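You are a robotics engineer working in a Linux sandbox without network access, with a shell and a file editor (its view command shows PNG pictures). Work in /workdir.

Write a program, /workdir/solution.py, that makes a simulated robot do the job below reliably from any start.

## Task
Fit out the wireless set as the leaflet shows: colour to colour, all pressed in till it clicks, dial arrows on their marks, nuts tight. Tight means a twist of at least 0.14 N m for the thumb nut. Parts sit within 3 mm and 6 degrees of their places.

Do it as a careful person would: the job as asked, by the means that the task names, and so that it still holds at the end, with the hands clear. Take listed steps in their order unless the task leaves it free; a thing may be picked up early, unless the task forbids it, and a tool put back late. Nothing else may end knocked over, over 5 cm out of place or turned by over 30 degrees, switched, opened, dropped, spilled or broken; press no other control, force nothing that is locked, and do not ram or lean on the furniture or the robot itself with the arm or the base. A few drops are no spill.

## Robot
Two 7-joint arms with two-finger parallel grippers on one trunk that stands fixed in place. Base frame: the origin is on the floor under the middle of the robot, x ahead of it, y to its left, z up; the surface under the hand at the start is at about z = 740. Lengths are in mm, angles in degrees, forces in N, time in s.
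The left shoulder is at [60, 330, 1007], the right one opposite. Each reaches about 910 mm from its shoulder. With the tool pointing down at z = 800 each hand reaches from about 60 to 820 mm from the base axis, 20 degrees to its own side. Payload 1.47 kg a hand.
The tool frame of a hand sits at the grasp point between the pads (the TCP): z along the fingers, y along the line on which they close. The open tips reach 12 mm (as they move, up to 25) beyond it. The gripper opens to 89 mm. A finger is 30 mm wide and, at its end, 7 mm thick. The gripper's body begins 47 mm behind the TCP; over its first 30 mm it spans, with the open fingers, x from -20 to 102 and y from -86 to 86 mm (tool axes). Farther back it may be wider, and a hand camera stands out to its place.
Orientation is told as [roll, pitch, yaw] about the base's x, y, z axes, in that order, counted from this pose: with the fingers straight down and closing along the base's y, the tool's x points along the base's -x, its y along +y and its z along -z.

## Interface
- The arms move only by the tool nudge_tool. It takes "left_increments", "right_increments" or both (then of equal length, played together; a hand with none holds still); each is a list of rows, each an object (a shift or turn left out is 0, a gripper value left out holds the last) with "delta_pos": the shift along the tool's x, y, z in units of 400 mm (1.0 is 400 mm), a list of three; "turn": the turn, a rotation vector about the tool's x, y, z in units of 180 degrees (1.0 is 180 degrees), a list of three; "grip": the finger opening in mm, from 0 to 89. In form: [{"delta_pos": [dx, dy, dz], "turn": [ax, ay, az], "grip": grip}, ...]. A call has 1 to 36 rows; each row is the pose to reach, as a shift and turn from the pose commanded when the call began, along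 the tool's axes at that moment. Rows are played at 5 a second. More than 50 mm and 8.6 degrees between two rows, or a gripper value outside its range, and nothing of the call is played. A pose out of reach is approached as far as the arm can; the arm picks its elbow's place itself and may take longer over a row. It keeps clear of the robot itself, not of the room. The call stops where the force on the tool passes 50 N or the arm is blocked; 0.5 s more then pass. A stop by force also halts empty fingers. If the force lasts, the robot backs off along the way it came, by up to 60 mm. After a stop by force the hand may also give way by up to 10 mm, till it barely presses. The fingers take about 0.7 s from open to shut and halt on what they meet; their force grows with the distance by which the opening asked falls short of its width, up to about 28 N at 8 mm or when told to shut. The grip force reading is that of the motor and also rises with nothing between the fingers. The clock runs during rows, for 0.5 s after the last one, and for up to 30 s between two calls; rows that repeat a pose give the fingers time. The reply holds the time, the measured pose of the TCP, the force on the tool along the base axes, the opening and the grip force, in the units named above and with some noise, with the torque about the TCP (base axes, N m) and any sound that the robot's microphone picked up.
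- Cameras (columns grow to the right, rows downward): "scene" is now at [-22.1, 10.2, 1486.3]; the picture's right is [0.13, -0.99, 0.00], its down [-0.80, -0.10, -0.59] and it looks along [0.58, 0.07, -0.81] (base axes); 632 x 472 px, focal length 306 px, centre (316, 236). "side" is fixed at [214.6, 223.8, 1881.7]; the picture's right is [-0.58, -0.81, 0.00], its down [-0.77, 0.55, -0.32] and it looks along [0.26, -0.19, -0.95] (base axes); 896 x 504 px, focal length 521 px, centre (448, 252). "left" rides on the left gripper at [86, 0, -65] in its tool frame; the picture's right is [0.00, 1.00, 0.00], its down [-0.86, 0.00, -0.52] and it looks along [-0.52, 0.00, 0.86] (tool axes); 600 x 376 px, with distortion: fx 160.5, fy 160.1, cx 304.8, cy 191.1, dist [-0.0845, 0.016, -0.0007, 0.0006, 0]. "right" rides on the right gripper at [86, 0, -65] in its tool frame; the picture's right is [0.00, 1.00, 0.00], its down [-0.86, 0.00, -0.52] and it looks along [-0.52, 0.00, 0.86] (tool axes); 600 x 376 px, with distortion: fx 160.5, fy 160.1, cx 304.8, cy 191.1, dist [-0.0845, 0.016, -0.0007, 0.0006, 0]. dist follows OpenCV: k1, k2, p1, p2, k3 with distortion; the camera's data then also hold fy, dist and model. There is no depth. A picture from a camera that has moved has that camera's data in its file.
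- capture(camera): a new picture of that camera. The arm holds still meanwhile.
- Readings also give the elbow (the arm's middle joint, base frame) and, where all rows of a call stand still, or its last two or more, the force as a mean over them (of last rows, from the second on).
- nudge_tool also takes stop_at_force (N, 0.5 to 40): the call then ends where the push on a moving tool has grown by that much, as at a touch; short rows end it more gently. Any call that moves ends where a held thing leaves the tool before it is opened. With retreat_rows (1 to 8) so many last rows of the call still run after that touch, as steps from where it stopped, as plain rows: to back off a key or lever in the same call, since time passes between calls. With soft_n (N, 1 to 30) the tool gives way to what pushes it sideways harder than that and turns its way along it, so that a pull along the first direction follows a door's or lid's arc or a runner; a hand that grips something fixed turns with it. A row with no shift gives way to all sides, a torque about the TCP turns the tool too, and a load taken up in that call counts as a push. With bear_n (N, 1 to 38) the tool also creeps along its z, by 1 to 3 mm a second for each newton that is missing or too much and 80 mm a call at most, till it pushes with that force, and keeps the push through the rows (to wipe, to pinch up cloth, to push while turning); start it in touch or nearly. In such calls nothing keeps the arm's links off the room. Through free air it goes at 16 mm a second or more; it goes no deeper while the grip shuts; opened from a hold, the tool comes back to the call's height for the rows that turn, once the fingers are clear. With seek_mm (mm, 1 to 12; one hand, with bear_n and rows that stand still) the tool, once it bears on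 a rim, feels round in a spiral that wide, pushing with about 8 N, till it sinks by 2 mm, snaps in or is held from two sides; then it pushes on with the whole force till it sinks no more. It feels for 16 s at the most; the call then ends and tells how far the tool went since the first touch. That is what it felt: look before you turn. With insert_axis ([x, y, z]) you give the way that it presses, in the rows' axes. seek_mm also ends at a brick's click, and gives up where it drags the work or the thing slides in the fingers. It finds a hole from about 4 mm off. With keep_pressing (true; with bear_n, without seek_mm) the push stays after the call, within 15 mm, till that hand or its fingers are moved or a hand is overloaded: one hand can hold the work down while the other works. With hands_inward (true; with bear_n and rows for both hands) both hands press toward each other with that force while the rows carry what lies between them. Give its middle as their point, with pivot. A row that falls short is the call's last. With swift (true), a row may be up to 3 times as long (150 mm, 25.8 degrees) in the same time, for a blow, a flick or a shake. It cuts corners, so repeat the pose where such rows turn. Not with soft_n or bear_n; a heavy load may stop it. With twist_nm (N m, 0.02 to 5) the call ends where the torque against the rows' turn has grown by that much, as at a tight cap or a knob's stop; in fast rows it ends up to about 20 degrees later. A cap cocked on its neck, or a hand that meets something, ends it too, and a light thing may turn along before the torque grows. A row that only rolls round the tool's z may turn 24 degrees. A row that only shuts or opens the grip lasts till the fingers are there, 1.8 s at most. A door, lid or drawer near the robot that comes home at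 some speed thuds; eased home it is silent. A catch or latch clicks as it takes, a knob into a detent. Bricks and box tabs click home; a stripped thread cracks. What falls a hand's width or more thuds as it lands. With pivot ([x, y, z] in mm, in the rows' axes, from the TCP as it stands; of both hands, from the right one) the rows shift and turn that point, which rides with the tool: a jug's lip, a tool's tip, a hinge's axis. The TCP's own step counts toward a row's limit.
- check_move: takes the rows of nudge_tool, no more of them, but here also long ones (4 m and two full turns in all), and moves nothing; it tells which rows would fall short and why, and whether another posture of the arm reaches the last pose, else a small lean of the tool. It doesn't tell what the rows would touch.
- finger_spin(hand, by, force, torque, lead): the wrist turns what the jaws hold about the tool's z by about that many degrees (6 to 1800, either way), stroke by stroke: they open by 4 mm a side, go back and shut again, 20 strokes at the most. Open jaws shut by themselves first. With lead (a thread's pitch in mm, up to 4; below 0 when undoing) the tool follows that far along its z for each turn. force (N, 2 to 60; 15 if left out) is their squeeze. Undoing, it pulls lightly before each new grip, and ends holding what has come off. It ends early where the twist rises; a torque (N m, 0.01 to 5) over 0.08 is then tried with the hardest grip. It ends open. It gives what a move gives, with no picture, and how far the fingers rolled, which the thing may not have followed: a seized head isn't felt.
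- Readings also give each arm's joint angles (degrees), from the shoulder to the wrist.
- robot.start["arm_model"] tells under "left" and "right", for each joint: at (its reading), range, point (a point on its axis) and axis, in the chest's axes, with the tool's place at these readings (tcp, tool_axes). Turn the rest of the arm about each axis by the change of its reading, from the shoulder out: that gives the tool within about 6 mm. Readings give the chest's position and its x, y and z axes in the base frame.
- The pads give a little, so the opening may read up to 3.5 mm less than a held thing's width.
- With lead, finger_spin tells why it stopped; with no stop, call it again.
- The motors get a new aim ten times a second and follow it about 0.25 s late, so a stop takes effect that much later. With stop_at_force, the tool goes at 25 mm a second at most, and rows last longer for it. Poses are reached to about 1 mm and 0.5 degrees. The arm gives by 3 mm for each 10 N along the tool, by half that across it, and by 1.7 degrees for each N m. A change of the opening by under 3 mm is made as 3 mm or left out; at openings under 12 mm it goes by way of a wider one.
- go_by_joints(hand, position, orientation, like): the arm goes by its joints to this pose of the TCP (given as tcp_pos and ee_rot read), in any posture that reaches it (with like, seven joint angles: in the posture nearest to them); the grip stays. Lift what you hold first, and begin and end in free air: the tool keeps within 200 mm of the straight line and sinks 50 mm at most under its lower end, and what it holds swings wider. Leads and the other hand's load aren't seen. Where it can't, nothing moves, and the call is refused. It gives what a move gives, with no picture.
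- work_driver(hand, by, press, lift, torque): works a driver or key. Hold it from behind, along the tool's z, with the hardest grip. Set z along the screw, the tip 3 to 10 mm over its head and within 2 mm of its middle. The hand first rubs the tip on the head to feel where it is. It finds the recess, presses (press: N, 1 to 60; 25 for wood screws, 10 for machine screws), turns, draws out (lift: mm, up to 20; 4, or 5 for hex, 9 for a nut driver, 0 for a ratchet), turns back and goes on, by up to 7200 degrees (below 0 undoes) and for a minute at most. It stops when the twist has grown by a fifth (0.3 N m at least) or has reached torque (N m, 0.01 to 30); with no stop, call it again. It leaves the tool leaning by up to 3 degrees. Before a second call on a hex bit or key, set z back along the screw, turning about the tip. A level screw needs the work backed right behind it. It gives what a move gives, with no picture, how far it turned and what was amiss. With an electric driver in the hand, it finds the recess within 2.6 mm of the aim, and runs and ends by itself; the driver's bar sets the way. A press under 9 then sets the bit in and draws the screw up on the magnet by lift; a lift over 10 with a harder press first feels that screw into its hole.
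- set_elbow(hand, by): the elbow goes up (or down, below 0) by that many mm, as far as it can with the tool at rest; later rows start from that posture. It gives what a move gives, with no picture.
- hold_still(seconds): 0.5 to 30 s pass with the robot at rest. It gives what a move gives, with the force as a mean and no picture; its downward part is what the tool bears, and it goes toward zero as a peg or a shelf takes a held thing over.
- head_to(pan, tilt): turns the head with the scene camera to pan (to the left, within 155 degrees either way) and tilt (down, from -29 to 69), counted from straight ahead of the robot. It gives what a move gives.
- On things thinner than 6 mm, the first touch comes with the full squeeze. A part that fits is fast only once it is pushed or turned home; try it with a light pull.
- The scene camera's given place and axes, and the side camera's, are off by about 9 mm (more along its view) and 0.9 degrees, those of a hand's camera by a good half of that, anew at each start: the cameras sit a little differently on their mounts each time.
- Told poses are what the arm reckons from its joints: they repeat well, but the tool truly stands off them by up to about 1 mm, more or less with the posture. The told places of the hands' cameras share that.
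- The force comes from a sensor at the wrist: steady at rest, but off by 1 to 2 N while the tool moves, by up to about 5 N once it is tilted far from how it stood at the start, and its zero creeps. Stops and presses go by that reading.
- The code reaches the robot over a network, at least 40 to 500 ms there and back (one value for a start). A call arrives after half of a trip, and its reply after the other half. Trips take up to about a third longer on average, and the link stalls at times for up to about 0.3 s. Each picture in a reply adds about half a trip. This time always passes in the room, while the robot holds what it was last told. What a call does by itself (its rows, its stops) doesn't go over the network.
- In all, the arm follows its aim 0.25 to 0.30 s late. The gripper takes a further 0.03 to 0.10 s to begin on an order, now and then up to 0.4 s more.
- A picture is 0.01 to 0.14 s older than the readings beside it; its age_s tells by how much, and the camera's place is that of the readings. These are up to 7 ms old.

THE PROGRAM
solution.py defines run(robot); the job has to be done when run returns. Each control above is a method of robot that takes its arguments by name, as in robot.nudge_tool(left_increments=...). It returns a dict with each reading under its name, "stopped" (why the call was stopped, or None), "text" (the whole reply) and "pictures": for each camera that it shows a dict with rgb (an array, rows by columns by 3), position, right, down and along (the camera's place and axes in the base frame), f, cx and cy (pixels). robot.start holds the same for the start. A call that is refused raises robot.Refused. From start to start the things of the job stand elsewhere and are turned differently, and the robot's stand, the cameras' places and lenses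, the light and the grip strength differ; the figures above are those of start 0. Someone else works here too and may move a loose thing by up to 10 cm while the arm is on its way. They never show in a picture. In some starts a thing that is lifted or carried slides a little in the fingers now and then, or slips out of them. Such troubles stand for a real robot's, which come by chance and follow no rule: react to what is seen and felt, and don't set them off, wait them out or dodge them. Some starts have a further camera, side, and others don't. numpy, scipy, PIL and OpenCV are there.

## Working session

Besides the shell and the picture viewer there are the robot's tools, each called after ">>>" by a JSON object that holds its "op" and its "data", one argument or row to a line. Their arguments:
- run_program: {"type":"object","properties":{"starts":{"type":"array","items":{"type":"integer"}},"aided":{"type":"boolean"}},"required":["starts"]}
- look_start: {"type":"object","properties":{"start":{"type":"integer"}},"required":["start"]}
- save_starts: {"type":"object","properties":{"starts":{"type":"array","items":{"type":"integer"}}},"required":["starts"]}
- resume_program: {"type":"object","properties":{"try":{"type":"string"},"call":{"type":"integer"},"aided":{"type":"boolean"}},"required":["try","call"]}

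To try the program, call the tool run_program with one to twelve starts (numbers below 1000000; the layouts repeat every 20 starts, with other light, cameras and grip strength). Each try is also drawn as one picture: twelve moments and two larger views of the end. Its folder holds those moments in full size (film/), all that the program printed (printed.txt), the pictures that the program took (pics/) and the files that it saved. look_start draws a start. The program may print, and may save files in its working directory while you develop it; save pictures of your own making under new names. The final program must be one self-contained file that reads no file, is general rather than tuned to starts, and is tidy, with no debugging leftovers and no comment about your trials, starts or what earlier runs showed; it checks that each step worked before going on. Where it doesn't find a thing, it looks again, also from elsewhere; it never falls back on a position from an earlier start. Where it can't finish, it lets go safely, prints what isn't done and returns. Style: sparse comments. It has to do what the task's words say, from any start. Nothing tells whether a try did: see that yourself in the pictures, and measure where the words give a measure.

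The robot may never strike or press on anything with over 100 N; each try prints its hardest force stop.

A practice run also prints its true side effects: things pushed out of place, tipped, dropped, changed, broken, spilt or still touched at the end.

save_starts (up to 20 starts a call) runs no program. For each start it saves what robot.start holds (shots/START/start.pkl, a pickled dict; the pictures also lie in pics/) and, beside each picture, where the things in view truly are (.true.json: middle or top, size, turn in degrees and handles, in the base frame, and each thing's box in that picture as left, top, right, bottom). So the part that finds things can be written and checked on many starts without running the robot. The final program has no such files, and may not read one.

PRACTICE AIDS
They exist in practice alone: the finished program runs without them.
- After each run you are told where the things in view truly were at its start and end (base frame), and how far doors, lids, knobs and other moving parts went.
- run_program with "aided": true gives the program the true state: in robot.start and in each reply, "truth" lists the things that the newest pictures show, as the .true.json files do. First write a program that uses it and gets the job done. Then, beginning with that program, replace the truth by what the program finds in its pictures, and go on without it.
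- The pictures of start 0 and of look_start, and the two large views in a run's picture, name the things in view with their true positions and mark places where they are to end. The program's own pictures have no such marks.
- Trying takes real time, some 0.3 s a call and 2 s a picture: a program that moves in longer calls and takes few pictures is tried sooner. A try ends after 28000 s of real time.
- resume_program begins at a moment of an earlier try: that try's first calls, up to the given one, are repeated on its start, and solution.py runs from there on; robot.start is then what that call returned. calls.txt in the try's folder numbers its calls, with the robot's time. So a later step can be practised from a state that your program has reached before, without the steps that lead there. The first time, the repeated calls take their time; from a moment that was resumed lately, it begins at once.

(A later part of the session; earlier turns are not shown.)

```bash
cd /workdir && cat src/m_look.py
```

```text
# ---------------------------------------------------------------- looking

PARKED, MOST_SWEEPS = (330, 440, 1130), 15
VALVE_KEY = Shape(2).block((12.7, 13.1), (-1.5, 1.5), (-35, -21), "white").block((13, 19.5), (-1.5, 1.5), (-38.5, -35.5), "white")


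def eye_pose(eye, yaw, down):
    """The tool pose that brings its camera to this place, looking along the yaw and so many degrees down."""
    rot = spin(Z, yaw) @ spin(Y, np.subtract(down, 58.8)) @ TOOL_DOWN
    return pose(rot, eye - turned(rot, CAMERA[:3, 3]))


def way_out(arm, tool, width, world, length=45.0):
    """The freest straight way out of this pose for the fingers, as a shift."""
    angles = np.arange(-90, 91, 10)
    ways = spin(Y, angles) @ -Z @ tool[:3, :3].T
    frames = shifted(tool, ways[:, None] * (length * np.linspace(0.15, 1, 9) ** 2)[:, None])
    gaps = np.minimum(clearance(frames, finger_spheres(width), world), clearance(frames, BODY, world))
    merit = np.minimum(gaps, 4).min(axis=1) + np.minimum(gaps, 20).mean(axis=1) / 5 + ways[:, 2] - np.abs(angles) / 150
    return length * ways[np.argmax(merit - np.minimum(arm.reach(frames[:, -1], Solids())[0], 50) / 10)]


def stiff(shift, turn, rot=np.eye(3)):
    """A stiffness for refine, from how far a pose may be off along and about the axes of rot."""
    axes = np.kron(np.eye(2), rot)
    return axes @ np.diag(4 / np.square(np.r_[np.broadcast_to(shift, 3), np.broadcast_to(turn, 3)])) @ axes.T


def corrected(view, seen, true):
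    """The view, moved so that what it showed at one frame lies at the other."""
    view = copy(view)
    view.told = true @ inverse(seen) @ view.told
    return view


def unseen_side(views, place):
    return 0.7 * Z - unit(sum((unit(view.eye - place) for view in views), 0 * Z) * (1, 1, 0))


def key_spin(kind, frame, views, cover, turns):
    """For each turn, how plainly the views show a valve's key there."""
    views = [corrected(view, shifted(frame, seen[:3, 3] - frame[:3, 3]), frame) for view in views
             for seen in refine(kind.shape, frame[None], [view], (2, 1.5, 1), cover, stiff(1.0, 0.2))]
    frames, cover = frame @ pose(spin(Z, turns)), cover + kind.shape.solids.grown(-1).moved(frame)
    return np.sqrt(edge_score(VALVE_KEY, frames, views, cover) * skin_score(VALVE_KEY, frames, views, cover))


def arrow_spin(kind, frame, views, cover, turns):
    """For each turn, how well the views' pictures of a dial's top match its arrow."""
    arrow = cv2.fillPoly(np.zeros((233, 233), np.uint8), [np.int32(np.multiply(ARROW, 8) + 116)], 1)
    arrow = cv2.GaussianBlur(arrow.astype(np.float32), (0, 0), 6)[::4, ::4]
    face, total, weight = level_grid(pose(), 14.5, 14.5, 11, 0.5), np.zeros(len(turns)), 0.05
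    within = (np.linalg.norm(face[..., :2], axis=-1) < 14.5).astype(np.float32)
    for view in views:
        facing = dot(unit(view.eye - frame[:3, 3]), frame[:3, 2])
        if facing > 0.35 and view.shows(carry(frame, face[within > 0][::20]), cover).mean() > 0.85:
            plans = (view.sample(view.project(level_grid(frame @ pose(spin(Z, turn)), 17.5, 17.5, 11, 0.5))).mean(axis=-1) for turn in turns)
            trust = (facing * 150 / np.linalg.norm(view.eye - frame[:3, 3])) ** 2
            total += trust * np.nan_to_num([cv2.matchTemplate(plan, arrow, cv2.TM_CCOEFF_NORMED, mask=within).max() for plan in plans], posinf=0)
            weight += trust
    return np.maximum(total / weight, 0) ** 2 * 0.6


def best_spin(kind, frame, views, cover, span=180):
    """The frame spun about its axis to where the arrow or key shows, and how plainly it shows."""
    turns = np.arange(-span, span, 1.0)
    scores = (key_spin if kind.sort == "valve" else arrow_spin)(kind, frame, views, cover, turns)
    return frame @ pose(spin(Z, turns[ndimage.gaussian_filter1d(scores, 2, mode="wrap").argmax()])), scores.max()


class Lookout:
    """Keeps track of where things are, and moves the arms among them."""

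    def __init__(self, robot):
        state = dict(robot.start, clicks=0)
        self.arms = [Arm(robot, hand, state) for hand in HANDS]
        self.arms[0].other, self.arms[1].other = self.arms[::-1]
        self.parts = [Part(seat.kind) for seat in leaflet()]
        self.room, self.planner, self.ghosts, self.sweeps = None, None, [], 0

    def loose(self):
        return [part for part in self.parts if not part.seat]

    def world(self, arm):
        things = self.planner.world() if self.planner else box((200, 1500), (-1500, 1500), (0, 1010))
        return things + arm.other.solids()

    def cover(self, part):
        """What may hide the part from a camera."""
        return self.planner.world(part).grown(-0.7).near(part.frame[:3, 3], 200)

    def go(self, arm, tool, then=None, stages=9):
        """Travel to the tool pose, in a posture that also suits the pose that is to follow."""
        world = self.world(arm)
        first, (q,) = arm.reach((tool if then is None else then)[None], world, arm.q, 2.5)
        second, (q,) = arm.reach(tool[None], world, q, 1.25, 6.0)
        if np.isinf(first + second):
            raise Trouble("out of reach")
        arm.travel(q, tool, world, self.room.inside if arm.load else None, stages)

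    def park(self, arm):
        tools = pose(spin(Z, np.arange(0, 360, 30)) @ TOOL_DOWN, np.multiply(PARKED, (1, arm.side, 1)))
        for _ in range(3):
            with suppress(Trouble):
                if np.linalg.norm((arm.tool - tools[0])[:3, 3]) > 20:
                    self.go(arm, tools[arm.reach(tools, Solids(), arm.q, cling=3.0)[0].argmin()])
                return
            arm.nudge(shifted(arm.aim, way_out(arm, arm.tool, arm.width, self.world(arm), 60)), stop_at_force=6, step=5)
        raise Trouble(f"the {arm.hand} arm is hemmed in")

    def use(self, arm):
        """Have the other arm keep out of this one's way."""
        if not arm.other.load:
            self.park(arm.other)

    def peek(self, arm, tool, room=0.0):
        """A picture from this pose, raised till the hand has so much room; none if the arm can't get there."""
        with suppress(Trouble):
            if arm.load:
                return []
            self.use(arm)
            if arm.width < 85:
                arm.grip(89)
            tools = shifted(tool, np.outer(np.arange(0, 150, 5), Z))
            self.go(arm, tools[np.argmax(clearance(tools, arm.spheres(), self.planner.world()) > room)], stages=3)
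            return [arm.capture()]
        return []

    def overview(self):
        """Views from high above, and the case's frame as they show it."""
        views = []
        for x, apart, yaw, down in ((314, 330, 0, 59), (560, 340, 180, 79), (480, 250, 180, 85), (640, 420, 180, 70)):
            for arm in self.arms:
                with suppress(Trouble):
                    self.go(arm, eye_pose([x, 70 + arm.side * apart, 1160], yaw, down))
                    views.append(arm.capture())
            if len(views) >= 4:
                cases, likeness = spot_case(views)
                if likeness > 0.24 - 0.01 * len(views):
                    return views, cases[0]
        raise Trouble("the set was not found")

    def view_panel(self, case):
        views = []
        for arm in self.arms:
            for yaw, down in ((-100, 60), (-140, 85), (180, 50), (130, 85), (90, 75)):
                eye = case[:3, 3] + (-20, 80 * arm.side, PANEL) - 195 * spin(Z, arm.side * yaw) @ spin(Y, down) @ X
                views += self.peek(arm, eye_pose(np.minimum(eye, (self.room.far - 45, 1e4, 1e4)), arm.side * yaw, down), 38)
        return views

    def tune_cameras(self, case):
        """Calibrate the hands' cameras on the panel; gives the case's frame."""
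        views, guesses, cameras = [], [case], [arm.camera for arm in self.arms]
        for _ in range(2):
            views += self.view_panel(guesses[0])
            with suppress(Trouble):
                guesses = [spot_case(views)[0][0], case]
                case = tune(views, guesses, cameras)
                for camera in cameras:
                    balance(views, case, camera)
                return case
        raise Trouble("the panel was not recognised")

    def survey(self):
        """Find the set and the parts; look closer at what is doubtful, and again for what is missing."""
        views, case = self.overview()
        room = self.room = Room(case)
        room.extras = box((0, 1500), (-1500, 1500), (0, 865))
        self.planner = Planner(room, self.arms, self.parts)
        room.case = self.tune_cameras(case)
        room.trays = np.array([find_tray(views, room.case, end) for end in (-1, 1)])
        low = self.sweep()
        room.measure(views + low)
        room.measure_back(views + low, Solids())
        self.find(self.parts, low)
        room.measure_back(views + low, union(part.solids for part in self.parts))
        for tries in range(3):
            for part in self.parts:
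                if part.frame is not None and part.score < part.kind.sure * (1.15 if tries == 0 and "cream" in part.kind.name else 0.95):
                    with suppress(Trouble):
                        self.inspect(part)
            if tries == 2 or all(part.frame is not None for part in self.parts):
                break
            self.review()
        found = [part for part in self.parts if part.frame is not None]
        room.measure_back(views + low, union(part.solids for part in found))
        room.holders = union(HOLDERS[part.kind.name].moved(levelled(part.kind, part.frame)) for part in found
                             if part.kind.name in HOLDERS and room.level(part.frame[:3, 3]) == TRAY)

    def sweep(self):
        """Low views all over the table, from other places each time."""
        (_, right, _), (far, left, _) = self.room.spread()
        ahead, aside, down = ((0, 0, 74), (-40, 70, 88), (20, -60, 58))[self.sweeps % 3]
        self.sweeps += 1
        xs, ys = far + ahead - np.array([50, 150, 250, 350]), np.linspace(left + 30, right - 30, 6) + aside
        lanes = [(self.arms[0], ys[2::-1]), (self.arms[1], ys[3:])]
        return [view for arm, own in lanes for lane, y in enumerate(own) for x in xs[::(-1) ** lane]
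                for view in self.peek(arm, eye_pose([x, y, 898 + down], 180, down), 10)]

    def find(self, parts, views, near=None, ghosts=()):
        """Look for these parts in the views, all over the table or about a place, but not where the ghosts are."""
        room = self.room
        low, high = np.array([room.near, room.right, 0]), np.array([room.far + 70, room.left, PANEL + 1 if self.sweeps > 1 else TRAY + 1])
        if near is not None:
            low, high = np.maximum(low, near - 170), np.r_[np.minimum(high, near + 170)[:2], PANEL + 1]
        for part in parts:
            part.frame = None
        if parts and views and np.all(high - low > 40):
            find_parts(parts, [part for part in self.parts if part not in parts] + list(ghosts), views, room, low, high)

    def look(self, place, size, count, without=(), wanted=(), downs=(35, 52, 70), distances=(90, 125, 170)):
        """Pictures of a place from several sides, the first ones from about the wanted directions."""
        yaw, down, distance, aside, lower = np.array(list(itertools.product(range(0, 360, 30), downs, distances, (-35, 0, 35), (0, 15)))).T
        rays, arms = spin(Z, yaw) @ spin(Y, down) @ X, [arm for arm in self.arms if not arm.load]
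        eyes = place - rays * (distance + size)[:, None]
        tools, spheres = eye_pose(eyes, yaw + aside, down + lower), np.r_[finger_spheres(89)[np.r_[0:8, 34:46]], BODY]
        points, holder = place + np.r_[circle(5) * 0.6, [0.4 * Z]] * size, union(arm.solids() for arm in self.arms if arm.load)
        cover = self.planner.world(*without).grown(-0.7) + union(gripper_solids(arm.width).moved(arm.tool) for arm in self.arms if arm.load)
        cost = distance / 40 + np.abs(aside) / 50 + 8 * cover.near(place, 200).hide(*np.broadcast_arrays(points, eyes[:, None])).mean(axis=1)
        tips = carry(tools, spheres[:8, :3])
        cost[(clearance(tools, spheres, self.planner.world() + holder.grown(25) + TRUNK) < 15) | np.any(tips[..., 2] < self.room.level(tips) + 40, axis=1)] = np.inf
        views, wanted = [], list(wanted)
        for _ in range(count + 4):
            total = cost + (angle_between(-rays, wanted[len(views)]) / 12 if len(views) < len(wanted) else 0)
            best = np.argsort(total)[:200]
            costs = np.array([arm.reach(tools[best], self.room.walls() + holder.grown(30), arm.q)[0] + total[best]
                              + 2 * (bool(views) and arm.camera is not views[-1].camera) for arm in arms])
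            if np.isinf(costs.min()):
                break
            pick = best[costs.min(axis=0).argmin()]
            new = self.peek(arms[costs.min(axis=1).argmin()], tools[pick])
            cost += (9 if new else 2) * np.maximum(1 - angle_between(rays, rays[pick]) / 100, 0) ** 2
            cost[pick], views = np.inf, views + new
            if len(views) == count:
                break
        return views

    def size_up(self, part, views):
        """Fit the part afresh near where it was taken to be; gives whether it is there."""
        kind, place = part.kind, part.frame[:3, 3]
        cover, ground = self.cover(part), self.planner.ground(part).near(place, 90)
        if part.socketed or not views:
            return part.socketed
        fits = [polish(kind, part.frame[None], views, cover, ground)]
        if kind.sort == "coil":
            fits.append(polish(kind, fits[0][0] @ pose(spin(X, np.arange(20, 360, 20))), views, cover, ground))
        if fits[0][1] < kind.sure or kind.sort in ("nut", "knob", "dial", "plug"):
            patch = kind.patches[0]
            fits.append(fit_at(kind, patch, carry(fits[0][0], patch.anchors).mean(axis=0), views, cover, ground))
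        frame, part.score = max(fits, key=lambda fit: fit[1])
        part.score *= self.room.belief(frame[:3, 3])
        there = part.score > kind.sure * max(0.6, 0.8 - 0.05 * part.troubles)
        if there:
            part.frame = frame
        return there

    def inspect(self, part):
        """Make sure of the poses of the part and its neighbours from close by; gives the views."""
        kind, place, axis = part.kind, part.frame[:3, 3], part.frame[:3, 2]
        ends = [axis + 0.6 * Z, 0.6 * Z - axis] if kind.name == "knob" and abs(axis[2]) < 0.6 else []
        views = self.look(place, kind.size, 3, without=[part], wanted=ends)
        there = self.size_up(part, views)
        if 0.5 * kind.sure < part.score < 0.9 * kind.sure:
            views += self.look(place, kind.size, 2, without=[part], wanted=[unseen_side(views, place)])
            there = self.size_up(part, views)
        if not there:
            ghost = Part(kind, part.frame)
            self.seek_near(part, place)
            if part.frame is None or part.score < 0.8 * kind.sure or np.linalg.norm(part.frame[:3, 3] - place) > 4:
                self.ghosts.append(ghost)
                raise Trouble(f"the {kind.name} was not where it had been seen")
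        for other in self.loose():
            if other is not part and other.solids.distance(place) < kind.size + 35 and not self.size_up(other, views):
                frame = other.frame
                self.find([other], views, place)
                other.frame = other.frame if other.frame is not None and other.score > other.kind.sure else frame
        return views

    def find_key(self, part, views):
        """Spin the part's frame to its arrow or key; gives whether that was seen."""
        kind, place = part.kind, part.frame[:3, 3]
        if part.frame[2, 2] < (0.97 if kind.sort == "valve" else 0.3):
            return False
        for _ in range(3):
            frame, plainness = best_spin(kind, part.frame, views, self.cover(part))
            if plainness > 0.3:
                break
            views += self.look(place, kind.size, 1, without=[part], wanted=[unseen_side(views, place)])
        else:
            return False
        if kind.sort == "valve":
            views += self.look(carry(frame, [(17, 0, -32)])[0], 10, 1, without=[part], wanted=[frame[:3, 0] + 0.7 * Z])
            frame = best_spin(kind, frame, views, self.cover(part), 25)[0]
        part.frame = frame
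        return True

    def seek_near(self, part, place):
        place = place * (1, 1, 0) + (self.room.level(place) + 15) * Z
        self.find([part], self.look(place, 70, 4, downs=(55, 75), distances=(130, 160)), place)

    def follow_case(self, views):
        """The case's frame as these views show it; as it was, if they don't."""
        case, plain = self.room.case, 40 + 30 * len(views)
        cover = union(part.solids for part in self.parts).grown(1).moved(inverse(case))
        seen, agreeing = calibrate(views, case, (), (5, 3, 2), cover)
        if agreeing.sum() < 1.5 * plain:
            fits = [calibrate(views, guess, (), (14, 10, 7, 5, 3, 2), cover) for guess in [case] + spot_case(views, case)[0]]
            elsewhere, more = max(fits, key=lambda fit: fit[1].sum())
            if more.sum() > max(plain, 1.5 * agreeing.sum()):
                return elsewhere
        return seen if agreeing.sum() > max(plain - 35, len(agreeing) / 2) else case

    def move_case(self, case):
        for part in self.parts:
            if part.seat or part.socketed:
                part.frame = case @ inverse(self.room.case) @ part.frame
        self.room.case = case

    def review(self):
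        """Sweep the table again: follow the case, check the loose parts and look for the missing ones."""
        views = self.sweep()
        self.move_case(self.follow_case(best_views(views, self.room.case[:3, 3] + PANEL * Z, Solids(), 6)))
        lost = [part for part in self.loose() if part.frame is None or not self.size_up(part, best_views(views, part.frame[:3, 3], self.cover(part), 6))]
        self.find(lost, views, ghosts=self.ghosts)
        self.ghosts = []

    def locate(self, kind):
        """The loose part of this kind that was seen best; sweeps the table for it if need be."""
        for tries in range(4):
            seen = [part for part in self.loose() if part.kind is kind and part.frame is not None]
            if seen:
                return max(seen, key=lambda part: part.score - part.troubles / 10)
            if tries < 3 and self.sweeps < MOST_SWEEPS:
                self.review()
        return None
```

```bash
cd /workdir && cat src/n_job.py
```

```text
# ---------------------------------------------------------------- handling

def widest(tool, width, world, most=20):
    """The opening, up to so much over this width, that leaves the most room on both sides of each finger."""
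    openings = np.minimum(width + np.arange(4, most + 1, 1.0), 89)
    fingers = np.array([finger_spheres(opening) for opening in openings])
    tops = world.frames[:, 2, 3] + dot(np.abs(world.frames[:, 2, :3]), world.halves)
    gaps = clearance(tool, fingers, world[tops > carry(tool, fingers[0, :8, :3])[:, 2].min()])
    return openings[np.minimum(gaps, (openings - width) / 2).argmax()]


def slips(arm):
    """Holds into which the load may have slid or turned between the pads."""
    skin = carry(arm.hold, arm.load.kind.shape.skin[:, :3])
    off_pads = np.abs(skin - (0, 0, tip_reach(arm.width) - 18)) - (15, 0, 18)
    pivot = pose(pos=skin[np.argsort(np.maximum(off_pads[:, ::2], 0).sum(axis=1) - off_pads[:, 1])[:8]].mean(axis=0))
    slides = pose(pos=np.array([(0, 0, 0), (4, 0, 0), (-4, 0, 0), (0, 0, 4), (0, 0, -4), (0, 0, 9)]))
    holds = np.r_[slides, pivot @ pose(spin(Y, np.outer((-1, 1), (12, 25, 45, 70)).ravel())) @ inverse(pivot)] @ arm.hold
    return np.r_[holds, arm.hold @ pose(spin(X, np.outer((-1, 1), (20, 40)).ravel()))] if arm.load.kind.sort == "coil" else holds


def fit_hold(arm, views):
    """The held part's pose as the views show it, its match, and the match of the pose in which it is taken to be."""
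    kind, cover, starts = arm.load.kind, gripper_solids(arm.width).grown(0.5).moved(arm.tool), arm.tool @ slips(arm)
    frames = np.r_[refine(kind.shape, starts[:1], views, (2, 1.5, 1), cover, stiff(0.4, 0.5)),
                   refine(kind.shape, starts, views, (4, 3, 2, 1.5, 1), cover, stiff((2, 0.5, 2), (0.5, 4, 0.5), arm.tool[:3, :3]))]
    scores = match(kind, frames, views, cover)
    return frames[scores.argmax()], scores.max(), scores[0]


def squared(kind, hold, width):
    """The hold that shutting fingers make of one that is askew."""
    axis, pads = hold[:3, 2 if kind.round else 0], pose(pos=[0, hold[1, 3], tip_reach(width) - 8])
    hold = pads @ pose(align(axis, unit(axis * (1, 0, 1)))) @ inverse(pads) @ hold
    return shifted(hold, -hold[1, 3] * Y)


class Handler(Lookout):
    """Picks parts up, passes them from hand to hand and lays them down."""

    def near_hand(self, arm, part):
        """What the fingers have to keep clear of, the part aside."""
        other = arm.other
        return self.planner.world(part).near(part.frame[:3, 3], 350) + (gripper_solids(other.width).moved(other.tool) if other.load else Solids())

    def close_on(self, part, grip, views=()):
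        """Bring the open fingers about the part and shut them; the views are the other hand's, if that holds it."""
        arm, kind = grip.arm, part.kind
        tool, world = part.frame @ grip.frame, self.near_hand(arm, part)
        opening = widest(tool, grip.width, world)
        away = way_out(arm, tool, opening, world + part.solids)
        self.go(arm, shifted(tool, away), tool)
        view, cover = arm.capture(), world.grown(-0.7).near(tool[:3, 3], 200)
        if view.shows(carry(part.frame, kind.shape.hull), cover).mean() > 0.4 and not part.socketed:
            frame = refine(kind.shape, part.frame[None], [view, *views], (3, 2, 1.5), cover, stiff(1.0, 1.0) if views else stiff((1.5, 1.5, 0.3), 0.5))
            if not views and part.troubles < 3 and match(kind, frame, [view], cover)[0] < 0.45 * min(part.score, kind.sure):
                raise Trouble(f"the {kind.name} has moved")
            shift = frame[0, :3, 3] - part.frame[:3, 3]
            tool = shifted(tool, shift * min(1, 3 / np.linalg.norm(shift + 1e-6)))
        arm.move(shifted(tool, away), shifted(tool, away / 2), grip=opening, step=12)
        arm.nudge(tool, stop_at_force=7, step=4)
        blocked = np.linalg.norm(arm.tool[:3, 3] - tool[:3, 3]) > 3
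        if not blocked:
            arm.grip(0)
        if blocked or not (6 if grip.askew else grip.width - 4.5) < arm.width < grip.width + 3:
            arm.grip(opening)
            arm.move(shifted(tool, away))
            raise Trouble(f"the {kind.name} was not caught")
        arm.load, arm.grasp, part.socketed = part, grip, False
        arm.hold = squared(kind, inverse(grip.frame), arm.width) if grip.askew else inverse(grip.frame)

    def check_load(self, arm):
        if arm.load and (arm.width < 4 or "left the tool" in (arm.stopped or "")):
            part, arm.load = arm.load, None
            if not arm.other.load:
                part.fall()
            raise Trouble(f"the {part.kind.name} slipped out")
        if arm.load and not arm.grasp.askew and arm.width < arm.grasp.width - 7:
            arm.grasp.askew = True
            raise Trouble(f"the {arm.load.kind.name} has shifted in the fingers")

    def pick_up(self, part, grip):
        arm = grip.arm
        part.missed.append(part.frame @ grip.frame)
        self.use(arm)
        self.close_on(part, grip)
        part.missed = []
        start = arm.aim
        arm.move(shifted(start, 12 * Z), step=4)
        arm.move(shifted(start, 55 * Z), step=20)
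        self.check_load(arm)

    def middle(self):
        return np.array([self.room.near + 130, np.clip(self.room.case[1, 3], 0, 60), 990])

    def show_hold(self, arm):
        """Hold the load out for the other hand's camera, and correct the hold where the pictures plainly call for it."""
        part, kind = arm.load, arm.load.kind
        tools = pose(spin(Z, np.arange(0, 360, 30)) @ arm.tool[:3, :3], self.middle())
        self.go(arm, tools[arm.reach(tools, self.world(arm), arm.q)[0].argmin()])
        self.check_load(arm)
        views = self.look(part.frame[:3, 3], kind.size, 2, wanted=[0.3 * Z - arm.side * Y], downs=(5, 25, 45), distances=(110, 145, 190))
        self.park(arm.other)
        frame, best, kept = fit_hold(arm, views + [arm.capture()])
        if views and best > max(0.7 * kind.sure, 1.15 * kept):
            arm.hold, part.frame = inverse(arm.tool) @ frame, frame
        if views and best > 0.9 * kind.sure and arm.grasp.askew:
            arm.grasp.askew, arm.grasp.width = False, arm.width + 1

    def study_hold(self, arm):
        """Check how the part sits in the fingers; gives the case's frame as this hand sees it."""
        self.check_load(arm)
        part, kind, views = arm.load, arm.load.kind, [arm.capture()]
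        case = self.follow_case(views) if CASE.moved(self.room.case).distance(part.frame[:3, 3]) < 100 else self.room.case
        if np.linalg.norm(carry(case @ inverse(self.room.case), part.frame[None, :3, 3]) - part.frame[:3, 3]) > 6:
            self.move_case(case)
            raise Trouble("the set has moved")
        frame, best, kept = fit_hold(arm, views)
        moved = np.abs(untwist(inverse(part.frame) @ frame))
        if best < 0.4 * kind.sure or (best > 1.2 * kept and (moved[:3].max() > 4.5 or moved[3:].max() > 10)):
            with suppress(Trouble):
                self.show_hold(arm)
            if not arm.load:
                raise Trouble(f"the {kind.name} slipped out")
        elif kind.name == "dial":
            frame, plainness = best_spin(kind, part.frame, views, self.cover(part), 25)
            arm.hold = inverse(arm.tool) @ frame if plainness > 0.33 else arm.hold
        return case

    def let_go(self, arm):
        part, arm.load = arm.load, None
        world = self.near_hand(arm, part)
        opening = widest(arm.tool, arm.grasp.width, world, 14)
        arm.grip(opening)
        start, away = arm.tool, way_out(arm, arm.tool, opening, world + part.solids, 50)
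        arm.nudge(shifted(arm.aim, away / 5), step=5)
        arm.move(shifted(start, away))

    def hand_over(self, giver, grip):
        part, taker, world = giver.load, grip.arm, self.planner.world()
        frames = pose(Rotation.random(1500, 0).as_matrix(), self.middle() + self.planner.dice.uniform(-55, 55, (1500, 3)))
        tools = [frames @ inverse(giver.hold), frames @ grip.frame]
        facing = sum(arm.side * tool[:, 1, 2] + np.maximum(tool[:, 2, 2], 0) for arm, tool in zip((giver, taker), tools))
        facing[np.minimum(*(clearance(tool, BODY, world + TRUNK) for tool in tools)) < 45] = np.inf
        best = np.argsort(facing)[:250]
        first, second = (arm.reach(tool[best], world, arm.q, cling=0.5)[0] for arm, tool in zip((giver, taker), tools))
        cost = first + second + frames[best, 2, 3] / 100 + facing[best]
        if np.isinf(cost.min()):
            raise Trouble("the hands can't meet")
        self.go(giver, tools[0][best[cost.argmin()]])
        self.study_hold(giver)
        self.close_on(part, grip, [giver.capture()])
        self.let_go(giver)
        self.check_load(taker)
        self.park(giver)

    def over(self, arms, tools, width, height, world):
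        """Bring one of the arms to so high above the handiest of these tool poses; gives the arm and that pose's index."""
        path = shifted(tools[:, None], np.outer(np.linspace(0, height, 4), Z))
        gaps = np.minimum(clearance(path, finger_spheres(width), world), clearance(path, BODY, world) / 2).min(axis=1)
        risk = np.where(gaps > -1, np.maximum(5 - gaps, 0) ** 2 / 3 + (angle_between(tools[:, :3, 2], -Z) / 60) ** 2, np.inf)
        costs = risk + [sum(arm.reach(path[:, k], world, arm.q)[0] for k in (0, -1)) / 2 for arm in arms]
        for flat in np.argsort(costs, axis=None)[:min(4, np.isfinite(costs).sum())]:
            arm, pick = arms[flat // len(tools)], flat % len(tools)
            self.check_load(arm)
            with suppress(Trouble):
                self.use(arm)
                self.go(arm, path[pick, -1], tools[pick])
                return arm, pick
        raise Trouble("there is no room for the hand")

    def hover(self, arm, targets, height):
        """Carry the part to so high above the handiest of these poses and check on it; gives that pose as this hand sees it."""
        case = None
        for _ in range(2):
            tools = targets @ inverse(arm.hold)
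            pick = self.over([arm], tools, arm.width + 4, height + 15, self.planner.world())[1]
            arm.move(shifted(tools[pick], height * Z))
            case = self.study_hold(arm) if case is None else case
            if np.abs(untwist(inverse(shifted(targets[pick], height * Z)) @ arm.tool @ arm.hold)).max() < 8:
                break
        return case @ inverse(self.room.case) @ targets[pick]

    def lay_down(self, arm, targets):
        part, height = arm.load, 40 if arm.grasp.askew else 18
        target = self.hover(arm, targets, height)
        tool = target @ inverse(arm.hold)
        arm.move(shifted(tool, height * Z))
        arm.nudge(shifted(tool, 6 * Z), stop_at_force=4, step=4)
        if not arm.stopped:
            arm.touch(12, 3)
        self.check_load(arm)
        self.let_go(arm)
        part.frame = target
        if arm.grasp.askew:
            part.fall()

    def get_rid_of(self, arm):
        """Lay the load down in the open: as it rests if that can be done, else in any way."""
        part, world = arm.load, self.planner.world()
        rests = [tilt for tilt in part.kind.rests if tilt != 46]
        for tilts, count in ((rests, 2), (rests, 8), ((60, 120), 4), ((30, 150), 4), ((0, 180), 8)):
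            places = [rest @ part.kind.grasps.copies for tilt in tilts
                      for rest in self.planner.resting_places(part, tilt, part.frame[:3, 3], world, count)]
            arm.grasp.askew |= tilts is not rests
            with suppress(Trouble):
                if places:
                    self.lay_down(arm, np.concatenate(places))
            if not arm.load:
                return
        for _ in range(3):
            arm.nudge(shifted(arm.aim, -100 * Z), stop_at_force=4, step=4)
            if arm.stopped:
                break
        self.let_go(arm)
        part.fall()

    def recover(self):
        """Put down whatever is held, and look for whatever fell."""
        for arm in self.arms:
            with suppress(Trouble):
                self.check_load(arm)
            with suppress(Trouble):
                if arm.load and arm.other.load:
                    self.let_go(arm)
                if arm.load:
                    arm.nudge(shifted(arm.aim, 25 * Z), step=6)
                    self.check_load(arm)
                    self.show_hold(arm)
            with suppress(Trouble):
                if arm.load:
                    self.get_rid_of(arm)
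        for part in self.parts:
            if part.fell_at is not None:
                place, part.fell_at = part.fell_at, None
                self.seek_near(part, place)


# ---------------------------------------------------------------- the job

class Fitter(Handler):
    """Brings the parts into their seats and makes them fast."""

    def feel_in(self, arm, seat, home, trial):
        """Feel round for the seat with the held part; gives whether it entered."""
        tool = home @ inverse(arm.hold)
        arm.move(shifted(tool, (seat.entry + 3) * Z), step=6)
        arm.bear(12 if seat.snaps else 10, 3 + min(trial, 2))
        self.check_load(arm)
        off = (arm.tool - tool)[:3, 3]
        return -6 < off[2] < seat.snug and np.linalg.norm(off[:2]) < 3.8 + 0.6 * trial

    def key_in(self, arm, seat, home):
        """Lower the held valve at several places till its base enters, then press at several turns till its key does; gives whether both did."""
        def height():
            self.check_load(arm)
            return arm.load.frame[2, 3] - home[2, 3]

        def lift(above, turn):
            tool = shifted(home @ pose(spin(Z, turn), place) @ inverse(arm.hold), above * Z)
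            arm.move(shifted(arm.tool, (above - height()) * Z), tool, step=5)

        for place in np.r_[[0 * Z], circle(6) * 2.3]:
            lift(seat.entry + 6, 0)
            arm.touch(seat.entry + 11, 5)
            if height() < 15.5:
                break
        if not 1.5 < height() < 15.5:
            return False
        clicks, heights = arm.clicks, {}
        for turn in (0, 6, -6, 12, -12, 18, -18):
            if heights:
                lift(13, turn)
            arm.push(22, 16)
            heights[turn], place = height(), (inverse(home) @ arm.load.frame)[:3, 3] * (1, 1, 0)
            best = min(heights, key=heights.get)
            if arm.clicks > clicks:
                return True
            if 0.5 < heights[best] < min(max(heights.values()) - 2.3, seat.snug):
                if best != turn:
                    lift(13, best)
                    arm.push(22, 16)
                return True
        return False

    def insert(self, arm, seat, targets):
        """Bring the held part into its seat and push; gives whether it clicked."""
        kind, clicks = seat.kind, arm.clicks
        slides = (0, 1.6, -1.6, 0, 0) if kind.name == "cartridge" else (0, 0, 0)
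        for trial, slide in enumerate(slides):
            if trial and not slide:
                self.show_hold(arm)
            if not slide:
                target = self.hover(arm, targets, seat.entry + 12)
            home = target @ pose(pos=slide * Z)
            arm.move(shifted(home @ inverse(arm.hold), (seat.entry + 12) * Z), step=6)
            entered = self.key_in(arm, seat, home) if kind.sort == "valve" else self.feel_in(arm, seat, home, trial)
            if entered and seat.snaps and arm.clicks == clicks:
                sunk = arm.push(42)
                self.check_load(arm)
                entered = {"cartridge": sunk > 7, "plug": False}.get(kind.sort, True) or trial + 1 == len(slides)
            if entered or arm.clicks > clicks:
                return arm.clicks > clicks
            arm.move(shifted(arm.tool, (seat.entry + 12 + home[2, 3] - arm.load.frame[2, 3]) * Z), step=6)
        raise Trouble(f"the {kind.name} did not go in")

    def stand_over(self, place, width, part, leans=(0,)):
        """Bring the handier hand, pointing down at this opening, above the place; gives the arm and its pose with the tips there."""
        rots = (spin(Z, np.arange(0, 360, 15))[:, None] @ spin(Y, np.array(leans)) @ TOOL_DOWN).reshape(-1, 3, 3)
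        tools = pose(rots, place - tip_reach(width) * rots[:, :, 2])
        arm, pick = self.over(self.arms, tools, width, 50, self.planner.ground(part) + self.room.walls())
        arm.move(arm.aim, shifted(tools[pick], 30 * Z), grip=width, step=5)
        return arm, tools[pick]

    def press_home(self, part):
        """Press on the part's top with shut fingers; gives whether it clicked."""
        top = np.r_[part.frame[:2, 3], carry(part.frame, part.kind.shape.hull)[:, 2].max()]
        try:
            arm, tool = self.stand_over(top, 0, part)
        except Trouble:
            arm, tool = self.stand_over(top, 0, part, (-24, -12, 12, 24))
        clicks = arm.clicks
        arm.move(shifted(tool, 8 * Z))
        arm.touch(18)
        if arm.stopped and arm.clicks == clicks:
            arm.push(44)
        arm.move(shifted(tool, 40 * Z))
        return arm.clicks > clicks

    def tighten(self, part):
        """Spin the nut down its stud; gives whether it came tight."""
        arm, tool = self.stand_over(part.frame[:3, 3] - 3 * Z, 32, part)
        arm.nudge(tool, stop_at_force=8, step=5)
        for _ in range(4):
            arm.call("finger_spin", hand=arm.hand, by=1800, torque=0.2, lead=0.8)
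            if arm.stopped:
                break
        tight, arm.aim = "torque" in (arm.stopped or ""), arm.tool
        arm.move(shifted(arm.aim, 45 * Z))
        return tight

    def height_in(self, part, seat):
        """How far close pictures show the part above its place in the seat; None if it is not in the seat."""
        kind, home = part.kind, self.room.case @ seat.frame
        if part.socketed:
            return part.frame[2, 3] - home[2, 3]
        if kind.round and abs(home[2, 2]) > 0.99:
            home = home @ pose(spin(Z, angle_about(Z, home[:3, 0], part.frame[:3, 0])))
        views = self.look(home[:3, 3], kind.size, 2, without=[part], downs=(35, 52))
        views = [corrected(view, self.follow_case([view]), self.room.case) for view in views]
        cover = self.planner.ground(part).grown(-0.7).near(home[:3, 3], 200)
        frames = refine(kind.shape, shifted(home, np.outer(np.arange(0, seat.snug + 3, 2), Z)), views, (3, 2, 1.5), cover, stiff((0.5, 0.5, 2), 1.5))
        scores = match(kind, frames, views, cover)
        part.frame, part.score = frames[scores.argmax()], scores.max()
        off = part.frame[:3, 3] - home[:3, 3]
        return off[2] if part.score > 0.75 * kind.sure and np.linalg.norm(off[:2]) < 2.5 and off[2] < seat.snug + 3 else None

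    def make_fast(self, part, seat):
        """Press or screw a part that stands in its seat home; gives whether it is home."""
        for tries in range(3):
            height = self.height_in(part, seat)
            if height is None or part.kind.name == "link":
                return height is not None
            if part.kind.name == "nut":
                if self.tighten(part) and (self.height_in(part, seat) or 0) < 2.5:
                    return True
            elif tries == 2:
                return height < 1.5 and part.score > part.kind.sure
            elif self.press_home(part):
                return True
        return False

    def set_arrow(self, part, seat):
        """Turn a seated dial till its arrow is on the mark; gives whether it is."""
        home = self.room.case @ seat.frame
        for tries in range(3):
            views = self.look(home[:3, 3], 25, 2, without=[part], downs=(52, 70))
            part.frame, plainness = best_spin(part.kind, home, views, self.cover(part))
            error = angle_about(Z, part.frame[:3, 0], home[:3, 0])
            if abs(error) < 2.5 + tries or tries == 2 or plainness < 0.3:
                return abs(error) < 5.5 and plainness >= 0.3
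            arm, tool = self.stand_over(home[:3, 3] - 3 * Z, 46, part)
            arm.nudge(tool, stop_at_force=8, step=5)
            arm.grip(0)
            arm.nudge(arm.aim @ pose(spin(Z, -error)), twist_nm=0.6, step=2)
            arm.grip(46)
            arm.move(shifted(arm.tool, 45 * Z))

    def bring(self, part, move):
        arm, seat = move.grips[-1].arm, move.seat
        self.pick_up(part, move.grips[0])
        if len(move.grips) > 1:
            self.hand_over(move.grips[0].arm, move.grips[1])
        if not seat:
            return self.lay_down(arm, move.target @ (part.kind.grasps.copies if abs(move.target[2, 2]) > 0.99 else pose()[None]))
        clicked = self.insert(arm, seat, move.target[None] if part.kind.keyed else move.target @ part.kind.grasps.copies)
        part.seat = seat if clicked else None
        if part.kind.sort == "valve" and not clicked:
            part.socketed, part.frame = True, shifted(self.room.case @ seat.frame, 4 * Z)
        self.let_go(arm)
        if not (clicked or self.make_fast(part, seat)):
            raise Trouble(f"the {part.kind.name} is not fast")
        part.seat, part.frame = seat, self.room.case @ seat.frame

    def advance(self, part, seat):
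        """One more move toward filling the seat."""
        views = self.inspect(part)
        move = self.planner.route(part, seat, not part.kind.keyed or self.find_key(part, views))
        for neighbour in self.planner.in_the_way(part) if move.cost > 14 else ():
            if np.isfinite(self.planner.put_aside(neighbour, part.frame[:3, 3]).cost):
                self.inspect(neighbour)
                part, move = neighbour, self.planner.put_aside(neighbour, part.frame[:3, 3])
                break
        taking = self.planner.takings(part).min() if np.isfinite(move.cost) else np.inf
        cost, grip = self.planner.snatch(part) if taking > 7 else (np.inf, None)
        if cost + 5 < taking:
            self.pick_up(part, grip)
            return self.recover()
        if np.isinf(move.cost):
            raise Trouble(f"the {part.kind.name} can't be taken")
        self.bring(part, move)

    def fill(self, seat):
        """Fill the seat, trying again after each trouble."""
        for _ in range(10):
            part = next((part for part in self.parts if part.seat is seat), None) or self.locate(seat.kind)
            if part is None:
                return
            try:
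                if not part.seat:
                    self.advance(part, seat)
                if part.seat:
                    seat.done = part.kind.name != "dial" or self.set_arrow(part, seat)
                    return
            except Trouble:
                part.troubles += 1
                with suppress(Trouble):
                    self.recover()
                if part.troubles % 3 == 0 and self.sweeps < MOST_SWEEPS:
                    if part.frame is not None and not part.seat and part.score < part.kind.sure:
                        self.ghosts.append(Part(part.kind, part.frame))
                        part.frame = None
                    self.review()

    def fit_out(self, seats):
        self.survey()
        for seat in seats:
            self.fill(seat)
        for seat in seats:
            if not any(part.seat is seat for part in self.parts):
                self.fill(seat)
        for arm in self.arms:
            self.park(arm)


def run(robot):
    seats = leaflet()
    try:
        Fitter(robot).fit_out(seats)
    except Trouble as trouble:
        print("Gave up:", trouble)
    for seat in seats:
        if not seat.done:
            print("Not done:", seat.kind.name)
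```

```bash
cd /workdir && cat src/l_plan.py && cat dev/t89.py && sed -n 1,60p src/i_find.py
```

```text
# ---------------------------------------------------------------- planning

@dataclass(eq=False)
class Seat:
    """Where a part belongs, in the case's frame; how far above that it enters, and below what height it is surely in."""
    kind: Kind
    frame: np.ndarray
    entry: float
    snug: float
    done: bool = False

    @property
    def snaps(self):
        return self.kind.name not in ("link", "nut")


def leaflet():
    upright = np.eye(3)
    steps = [("link", np.mean(STUDS, axis=0), 829.5, 17, 5, upright)]
    steps += [("nut", stud, 839.2, 12, 9, upright) for stud in STUDS]
    steps += [("cartridge", CLIPS, 828, 15, 6, spin(Y, 90))]
    steps += [("knob", shaft, 832, 13, 8, upright) for shaft in KNOB_SHAFTS]
    steps += [("dial", shaft, 832, 13, 8, upright) for shaft in DIAL_SHAFTS]
    steps += [(f"{paint} plug", place, 839.2, 11, 6.5, upright) for paint, *place in PLUG_SOCKETS]
    steps += [(f"{paint} coil", place, 844.5 + COIL_RADII[paint], 12, 7, upright) for paint, *place in COIL_SOCKETS]
    steps += [(f"{paint} valve", place, 867, 17, 6.5, spin(Z, -90)) for paint, *place in VALVE_SOCKETS]
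    return [Seat(KINDS[name], pose(rot, [*place, z]), entry, snug) for name, place, z, entry, snug, rot in steps]


@dataclass
class Grip:
    arm: Arm
    frame: np.ndarray
    width: float
    askew: bool = False


@dataclass
class Move:
    """A part's way from where it lies to a seat or a resting place, by one grip or by two with a change of hands."""
    cost: float = np.inf
    grips: tuple = ()
    target: np.ndarray = None
    seat: Seat = None


def like_misses(part, tools):
    """The extra cost of tool poses that are turned like those in which the part was missed."""
    return sum(3 * np.exp(-(angle_between(tools[..., :3, 2], tool[:3, 2]) ** 2 + wrap(angle_between(tools[..., :3, 1], tool[:3, 1]), 180) ** 2) / 30 ** 2)
               for tool in part.missed)


class Planner:
    def __init__(self, room, arms, parts):
        self.room, self.arms, self.parts, self.dice = room, arms, parts, np.random.default_rng(0)

    def ground(self, *without):
        held = [arm.load for arm in self.arms]
        return self.room.ground() + union(part.solids for part in self.parts if part not in (*without, *held))

    def world(self, *without):
        return self.ground(*without) + self.room.fittings() + self.room.walls()

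    def takings(self, part, *without):
        """The costs of the grasps where the part lies."""
        start, grasps = levelled(part.kind, part.frame), part.kind.grasps
        return grasps.judge(start, self.world(part, *without), self.arms) + like_misses(part, (start @ grasps.copies)[:, None] @ grasps.frames)

    def snatch(self, part):
        """The cost and grip by which to get a part out of a tight place; the fingers may stand askew and turn it as they shut."""
        world, hull = self.world(part).near(part.frame[:3, 3], 700), carry(part.frame, part.kind.shape.hull)
        axis, best = part.frame[:3, 2 if part.kind.round else 0], (np.inf, None)
        for turn, width, (points, length), _ in grips_of(part.kind.name):
            if not np.allclose(turn, np.eye(3)):
                continue
            spine, tip = carry(part.frame, points), tip_reach(width)
            spread = np.array([180, 60, 35, 1, 14, 8])
            tries = self.dice.uniform(-1, 1, (4000, 6)) * spread + (0, 0, 0, 0, 0, 8)
            for share in (0.2, 0.15, 0.1, 0.06, 0.04, 0.02, 0.01):
                yaw, lean, roll, along, aside, depth = tries.T
                rots = spin(Z, yaw) @ spin(Y, lean) @ spin(X, roll) @ TOOL_DOWN
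                anchors = spine.mean(axis=0) + np.outer(along, spine[-1] - spine[0]) / 2
                tools = pose(rots, anchors - turned(rots, np.c_[aside, 0 * aside, tip - depth]))
                x, y, z = np.moveaxis(carry(inverse(tools), hull), -1, 0)
                y = y * (np.abs(x) < 17) * (z < tip + 1)
                tools, widths = shifted(tools, rots[:, :, 1] * (y.max(axis=1) + y.min(axis=1))[:, None] / 2), np.ptp(y, axis=1)
                x, _, z = np.moveaxis(carry(inverse(tools), spine), -1, 0)
                fingers = np.concatenate([FINGERS[round(width) + 0 * widths.astype(int), :8], FINGERS[np.minimum(widths + 6, 89).astype(int)]], axis=1)
                cost = (pad_cost(x, tip - z, length)[1] + (np.degrees(np.arcsin(np.abs(rots[:, :, 1] @ axis))) / 35) ** 2 + np.maximum(widths - 82, 0) * 50
                        + grip_risk(tools, fingers, world, part.frame[:3, 3]) + like_misses(part, tools) + (roll / 30) ** 2 + (lean / 60) ** 2)
                order = np.argsort(cost)[:400]
                costs = cost[order] + [np.minimum(arm.reach(shifted(tools[order], 25 * Z), world, spare=6)[0], 80) for arm in self.arms]
                arm, pick = np.divmod(costs.argmin(), len(order))
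                if costs.min() < min(best[0], 14):
                    best = costs.min(), Grip(self.arms[arm], inverse(part.frame) @ tools[order[pick]], widths[order[pick]], True)
                tries = np.repeat(tries[order[np.argsort(costs.min(axis=0))[:50]]], 24, axis=0)
                tries += self.dice.normal(0, share, tries.shape) * np.minimum(spread, 90) * self.dice.uniform(0, 2, (len(tries), 1))
        return best

    def join(self, part, taking, giving, target, keyed):
        """The best move, given the costs of the grasps where the part lies and at the target."""
        grasps, spare = part.kind.grasps, inverse(part.frame) @ levelled(part.kind, part.frame)
        free = giving if keyed else np.broadcast_to(giving.min(axis=1, keepdims=True), giving.shape)
        total = taking + free
        arm, index = np.divmod(total.argmin(), total[0].size)
        cost, holds = total.min(), [(arm, index)]
        for first, second in ((0, 1), (1, 0)):
            if taking[first].min() + free[second].min() + 4.5 < cost:
                pair, take, give = grasps.hand_over(taking[first], free[second], self.dice)
                if pair + 3 < cost:
                    cost, holds = pair + 3, [(first, take), (second, give)]
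        if np.isinf(cost):
            return Move()
        arm, (copy, k) = holds[-1][0], np.divmod(holds[-1][1], len(grasps.frames))
        if not keyed:
            target = target @ grasps.copies[giving[arm, :, k].argmin()] @ inverse(grasps.copies[copy])
        grips = [Grip(self.arms[arm], spare @ grasps.frame(index), grasps.width[index % len(grasps.frames)]) for arm, index in holds]
        return Move(cost, grips, target @ inverse(spare))

    def resting_places(self, part, tilt, toward, world, count=5):
        """Poses in open places on the table, the trays or the panel, the handiest first."""
        room, shape = self.room, part.kind.shape
        points = shape.hull @ spin(Y, tilt).T
        radius, height = np.linalg.norm(points[:, :2], axis=1).max(), -points[:, 2].min()
        spots = level_grid(pose(pos=[(room.near + room.far) / 2, (room.left + room.right) / 2, 0]),
                           (room.far - room.near) / 2, (room.left - room.right) / 2, 0, 15).reshape(-1, 3)
        spots[:, 2] = room.level(spots)
        rims = spots[:, None] + circle(8) * (radius + 12)
        spots = spots[np.all((room.level(rims) == spots[:, 2:]) & room.inside(rims, 20), axis=1)]
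        distances = world.distances(spots + 10 * Z)
        rise = world.frames[:, 2, 3] + dot(np.abs(world.frames[:, 2, :3]), world.halves) - spots[:, 2:]
        space, elbow_room = (np.where(rise > least, distances, 1e3).min(axis=1) - radius for least in (2, 60))
        cost = np.linalg.norm(spots - toward, axis=1) / 250 - np.minimum(space, 50) / 25 - np.minimum(elbow_room, 130) / 50
        cost += 1.0 * (spots[:, 2] > TRAY) + 0.5 * (spots[:, 2] < TRAY) + np.where(room.inside(spots, 70), 0, 1)
        chosen = []
        for spot in spots[space > 8][np.argsort(cost[space > 8])]:
            if len(chosen) < count and all(np.linalg.norm(spot - other) > 110 for other in chosen):
                chosen.append(spot)
        yaws = (0,) if tilt % 180 == 0 and part.kind.round else (0, 180, 90, 270)
        return [pose(spin(Z, yaw) @ spin(Y, tilt), spot + height * Z) for spot in chosen for yaw in yaws]

    def route(self, part, seat, ready=True):
        """The next move that brings the part toward its seat; one that is not ready has to be stood up first."""
        kind, grasps, world = part.kind, part.kind.grasps, self.world(part)
        start, taking = levelled(kind, part.frame), self.takings(part)
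        if np.isinf(taking.min()):
            return Move()
        keyed = kind.keyed and ready
        home = self.room.case @ seat.frame @ (inverse(part.frame) @ start if keyed else pose())
        lever = np.linalg.norm((grasps.centre @ seat.frame[:3, :3].T)[:, :2], axis=1) / 15 + 7 * (kind.sort == "coil") * (grasps.width > 40)
        homes = [home, home @ REVERSE][:1 + (kind.name == "cartridge")]
        givings = [grasps.judge(frame, world, self.arms, {"nut": 1, "valve": 31}.get(kind.sort, 65), 38) + lever for frame in homes]
        best = min((self.join(part, taking, giving, frame, keyed) for frame, giving in zip(homes, givings) if ready), key=lambda move: move.cost, default=Move())
        best.seat, onward = seat, np.min(givings, axis=(0, 2))
        for rest in self.resting_places(part, kind.rests[0], (start + home)[:3, 3] / 2, world) if best.cost > 8 else ():
            there = grasps.judge(rest, world, self.arms)
            rest_of_way = np.min(there.min(axis=1) + onward) + 1
            if np.isinf(rest_of_way) and np.isinf(best.cost):
                rest_of_way = there.min() + 30
            if taking.min() + there.min() + rest_of_way < best.cost:
                move = self.join(part, taking, there, rest, False)
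                move.cost += rest_of_way
                best = min(best, move, key=lambda move: move.cost)
            if best.cost < taking.min() + onward.min() + 9:
                break
        return best

    def put_aside(self, part, away_from):
        """A move that lays the part down in the open, much as it lies now."""
        kind, world = part.kind, self.world(part)
        start = levelled(kind, part.frame)
        taking, best = self.takings(part), Move()
        tilt = kind.rests[(spin(Y, np.array(kind.rests))[:, 2] @ start[2, :3]).argmax()]
        tilts = dict.fromkeys([kind.rests[0]] if kind.sort == "coil" or tilt == 46 else [kind.rests[0], tilt])
        for tilt in tilts if np.isfinite(taking.min()) else ():
            for rest in self.resting_places(part, tilt, start[:3, 3], world + post(90, TABLE, PANEL, *away_from[:2]), 3):
                best = min(best, self.join(part, taking, kind.grasps.judge(rest, world, self.arms), rest, False), key=lambda move: move.cost)
                if best.cost < taking.min() + 6:
                    return best
        return best

    def in_the_way(self, part):
        """Loose neighbours without which the part could be taken much more safely, the worst first."""
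        def best(*without):
            return self.takings(part, *without).min()

        near = [other for other in self.parts if other is not part and not other.seat and other.solids.distance(part.frame[:3, 3]) < 90]
        if near and np.isinf(best(*near)):
            near = [other for other in near if other.solids.distance(part.frame[:3, 3]) < 35]
        elif not near or best(*near) + 4 >= best():
            return []
        return sorted(near, key=lambda other: (best(other), other.solids.distance(part.frame[:3, 3])))


exec(open('/workdir/dev/base.py').read())
def ridge_spin(kind, frame, views, cover, turns):
    outward = spin(Z, turns) @ X
    base = (spin(Z, turns[:, None] + np.array([-22, -3, 3, 22])) @ (13 * X))[:, :, None] + np.outer(np.arange(-33, -22, 2.0), Z)
    total, weight = np.zeros(len(turns)), 0.3
    for view in views:
        seen = shifted(frame, refine(kind.shape, frame[None], [view], (2, 1.5, 1), cover, stiff(1.0, 0.2))[0, :3, 3] - frame[:3, 3])
        points, eye = carry(seen, base.reshape(-1,3)).reshape(base.shape), carry(inverse(seen), [view.eye])[0]
        light = view.tones(view.project(points))[0]
        ridge = light[:, 1:3].mean(axis=1) - light[:, ::3].max(axis=1)
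        shown = view.shows(points, cover + kind.shape.solids.grown(-1).moved(seen)).all(axis=1)
        trust = shown * np.clip(outward @ unit(eye * (1, 1, 0)) * 3 - 1.7, 0, 1)[:, None] * (130 / np.linalg.norm(eye)) ** 2
        total, weight = total + (trust * np.clip(ridge, 0, 2)).mean(axis=1), weight + trust.mean(axis=1)
    return total / weight
rows=[]
for d in sorted(glob.glob('/workdir/runs/01[45]_*')):
    r=Run(d.split('/')[-1]); E=r.events
    for i,e in enumerate(E):
        if e['name']=='best_spin' and len(e['args'])>4 and 'valve' in e['args'][0][1] and 'result' in e:
            kind=KINDS[e['args'][0][1]]; f,old=e['result']; V=[r.view(v[1]) for v in e['args'][2]]
            nx=[x for x in E[i:] if x['name'] in('insert','advance')]; ok=nx and nx[0]['name']=='insert' and nx[0].get('result') is True
            pushes=sum(1 for x in E if x['name']=='push' and nx and nx[0]['n0']<=x['n0']<nx[0].get('n1',0))
            cover=(r.room.ground()+r.room.fittings()+union(p.solids for p in r.parts(e) if p.frame is not None and np.linalg.norm((p.frame-f)[:3,3])>5)).grown(-.7).near(f[:3,3],200)
            T=np.arange(-180,180,1.); out=[]
            for vs in (V[:3],V):
                s=ridge_spin(kind,f,vs,cover,T); k=ndimage.gaussian_filter1d(s,2,mode='wrap').argmax(); out+=[T[k],s.max(),s[np.abs(wrap(T-T[k]))>25].max()]
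            rows.append((int(d[-3:]),e['n1'],f[2,3],bool(ok),pushes,old,*out))
R=np.array(rows); pickle.dump(R,open('/tmp/keys.pkl','wb'))
np.set_printoptions(precision=2,suppress=True,linewidth=200)
g=R[(R[:,3]==1)]
print(len(R),len(g),'angle',np.percentile(g[:,9],[0,5,25,50,75,95,100]),'score',np.percentile(g[:,10],[0,5,25,50,95]),'second',np.percentile(g[:,11],[50,90,100]))
print('first3 wrong',g[np.abs(g[:,6])>10][:,[0,1,6,7,8]]); print('first3 right score',np.percentile(g[np.abs(g[:,6])<=10][:,7],[0,5,25,50]))
print(R[(np.abs(R[:,9])>5)|(R[:,10]<.4)][:,[0,1,2,3,4,5,9,10,11]])
# ---------------------------------------------------------------- finding the parts

@dataclass(eq=False)
class Patch:
    """How a part shows from above: a spot or ring of one paint, its heights, its places on the part, and the part's likely turns."""
    paint: str
    radius: float
    heights: tuple
    anchors: list
    turns: np.ndarray
    hole: float = 0.0


@dataclass(eq=False)
class Kind:
    """A kind of part: its patches, the tilts at which it rests, a match that leaves no doubt, and how high a holder may carry it."""
    name: str
    patches: list
    rests: tuple
    sure: float
    raised: float = 0.0
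    round: bool = True

    @property
    def shape(self):
        return SHAPES[self.name]

    @property
    def sort(self):
        return self.name.split()[-1]

    @property
    def keyed(self):
        return self.sort in ("dial", "valve")

    @property
    def size(self):
        return np.linalg.norm(self.shape.hull, axis=1).max()

    @property
    def flip(self):
        """The half turn that swaps the part's ends and keeps its patch in place."""
        return shifted(REVERSE, 2 * np.mean(self.patches[0].anchors, axis=0))

    @cached_property
    def grasps(self):
        return Grasps(self)


def spun(turns, step):
    return (turns[:, None] @ spin(Z, np.arange(0, 360, step))).reshape(-1, 3, 3)


def coil_patches(paint, radius):
    return [Patch(paint, radius, (16, 32), [0 * Z], spun(resting_turns((0, 25, 55), 24), 30) @ spin(Y, 90), 14),
            Patch(paint, 15, (56,), [(radius - 8) * Z], spin(Z, np.arange(0, 180, 12)))]


REVERSE = pose(spin(Y, 180))
ANY_TURN = resting_turns((0, 22, 45, 68, 90, 112, 135, 158, 180), 22)
```

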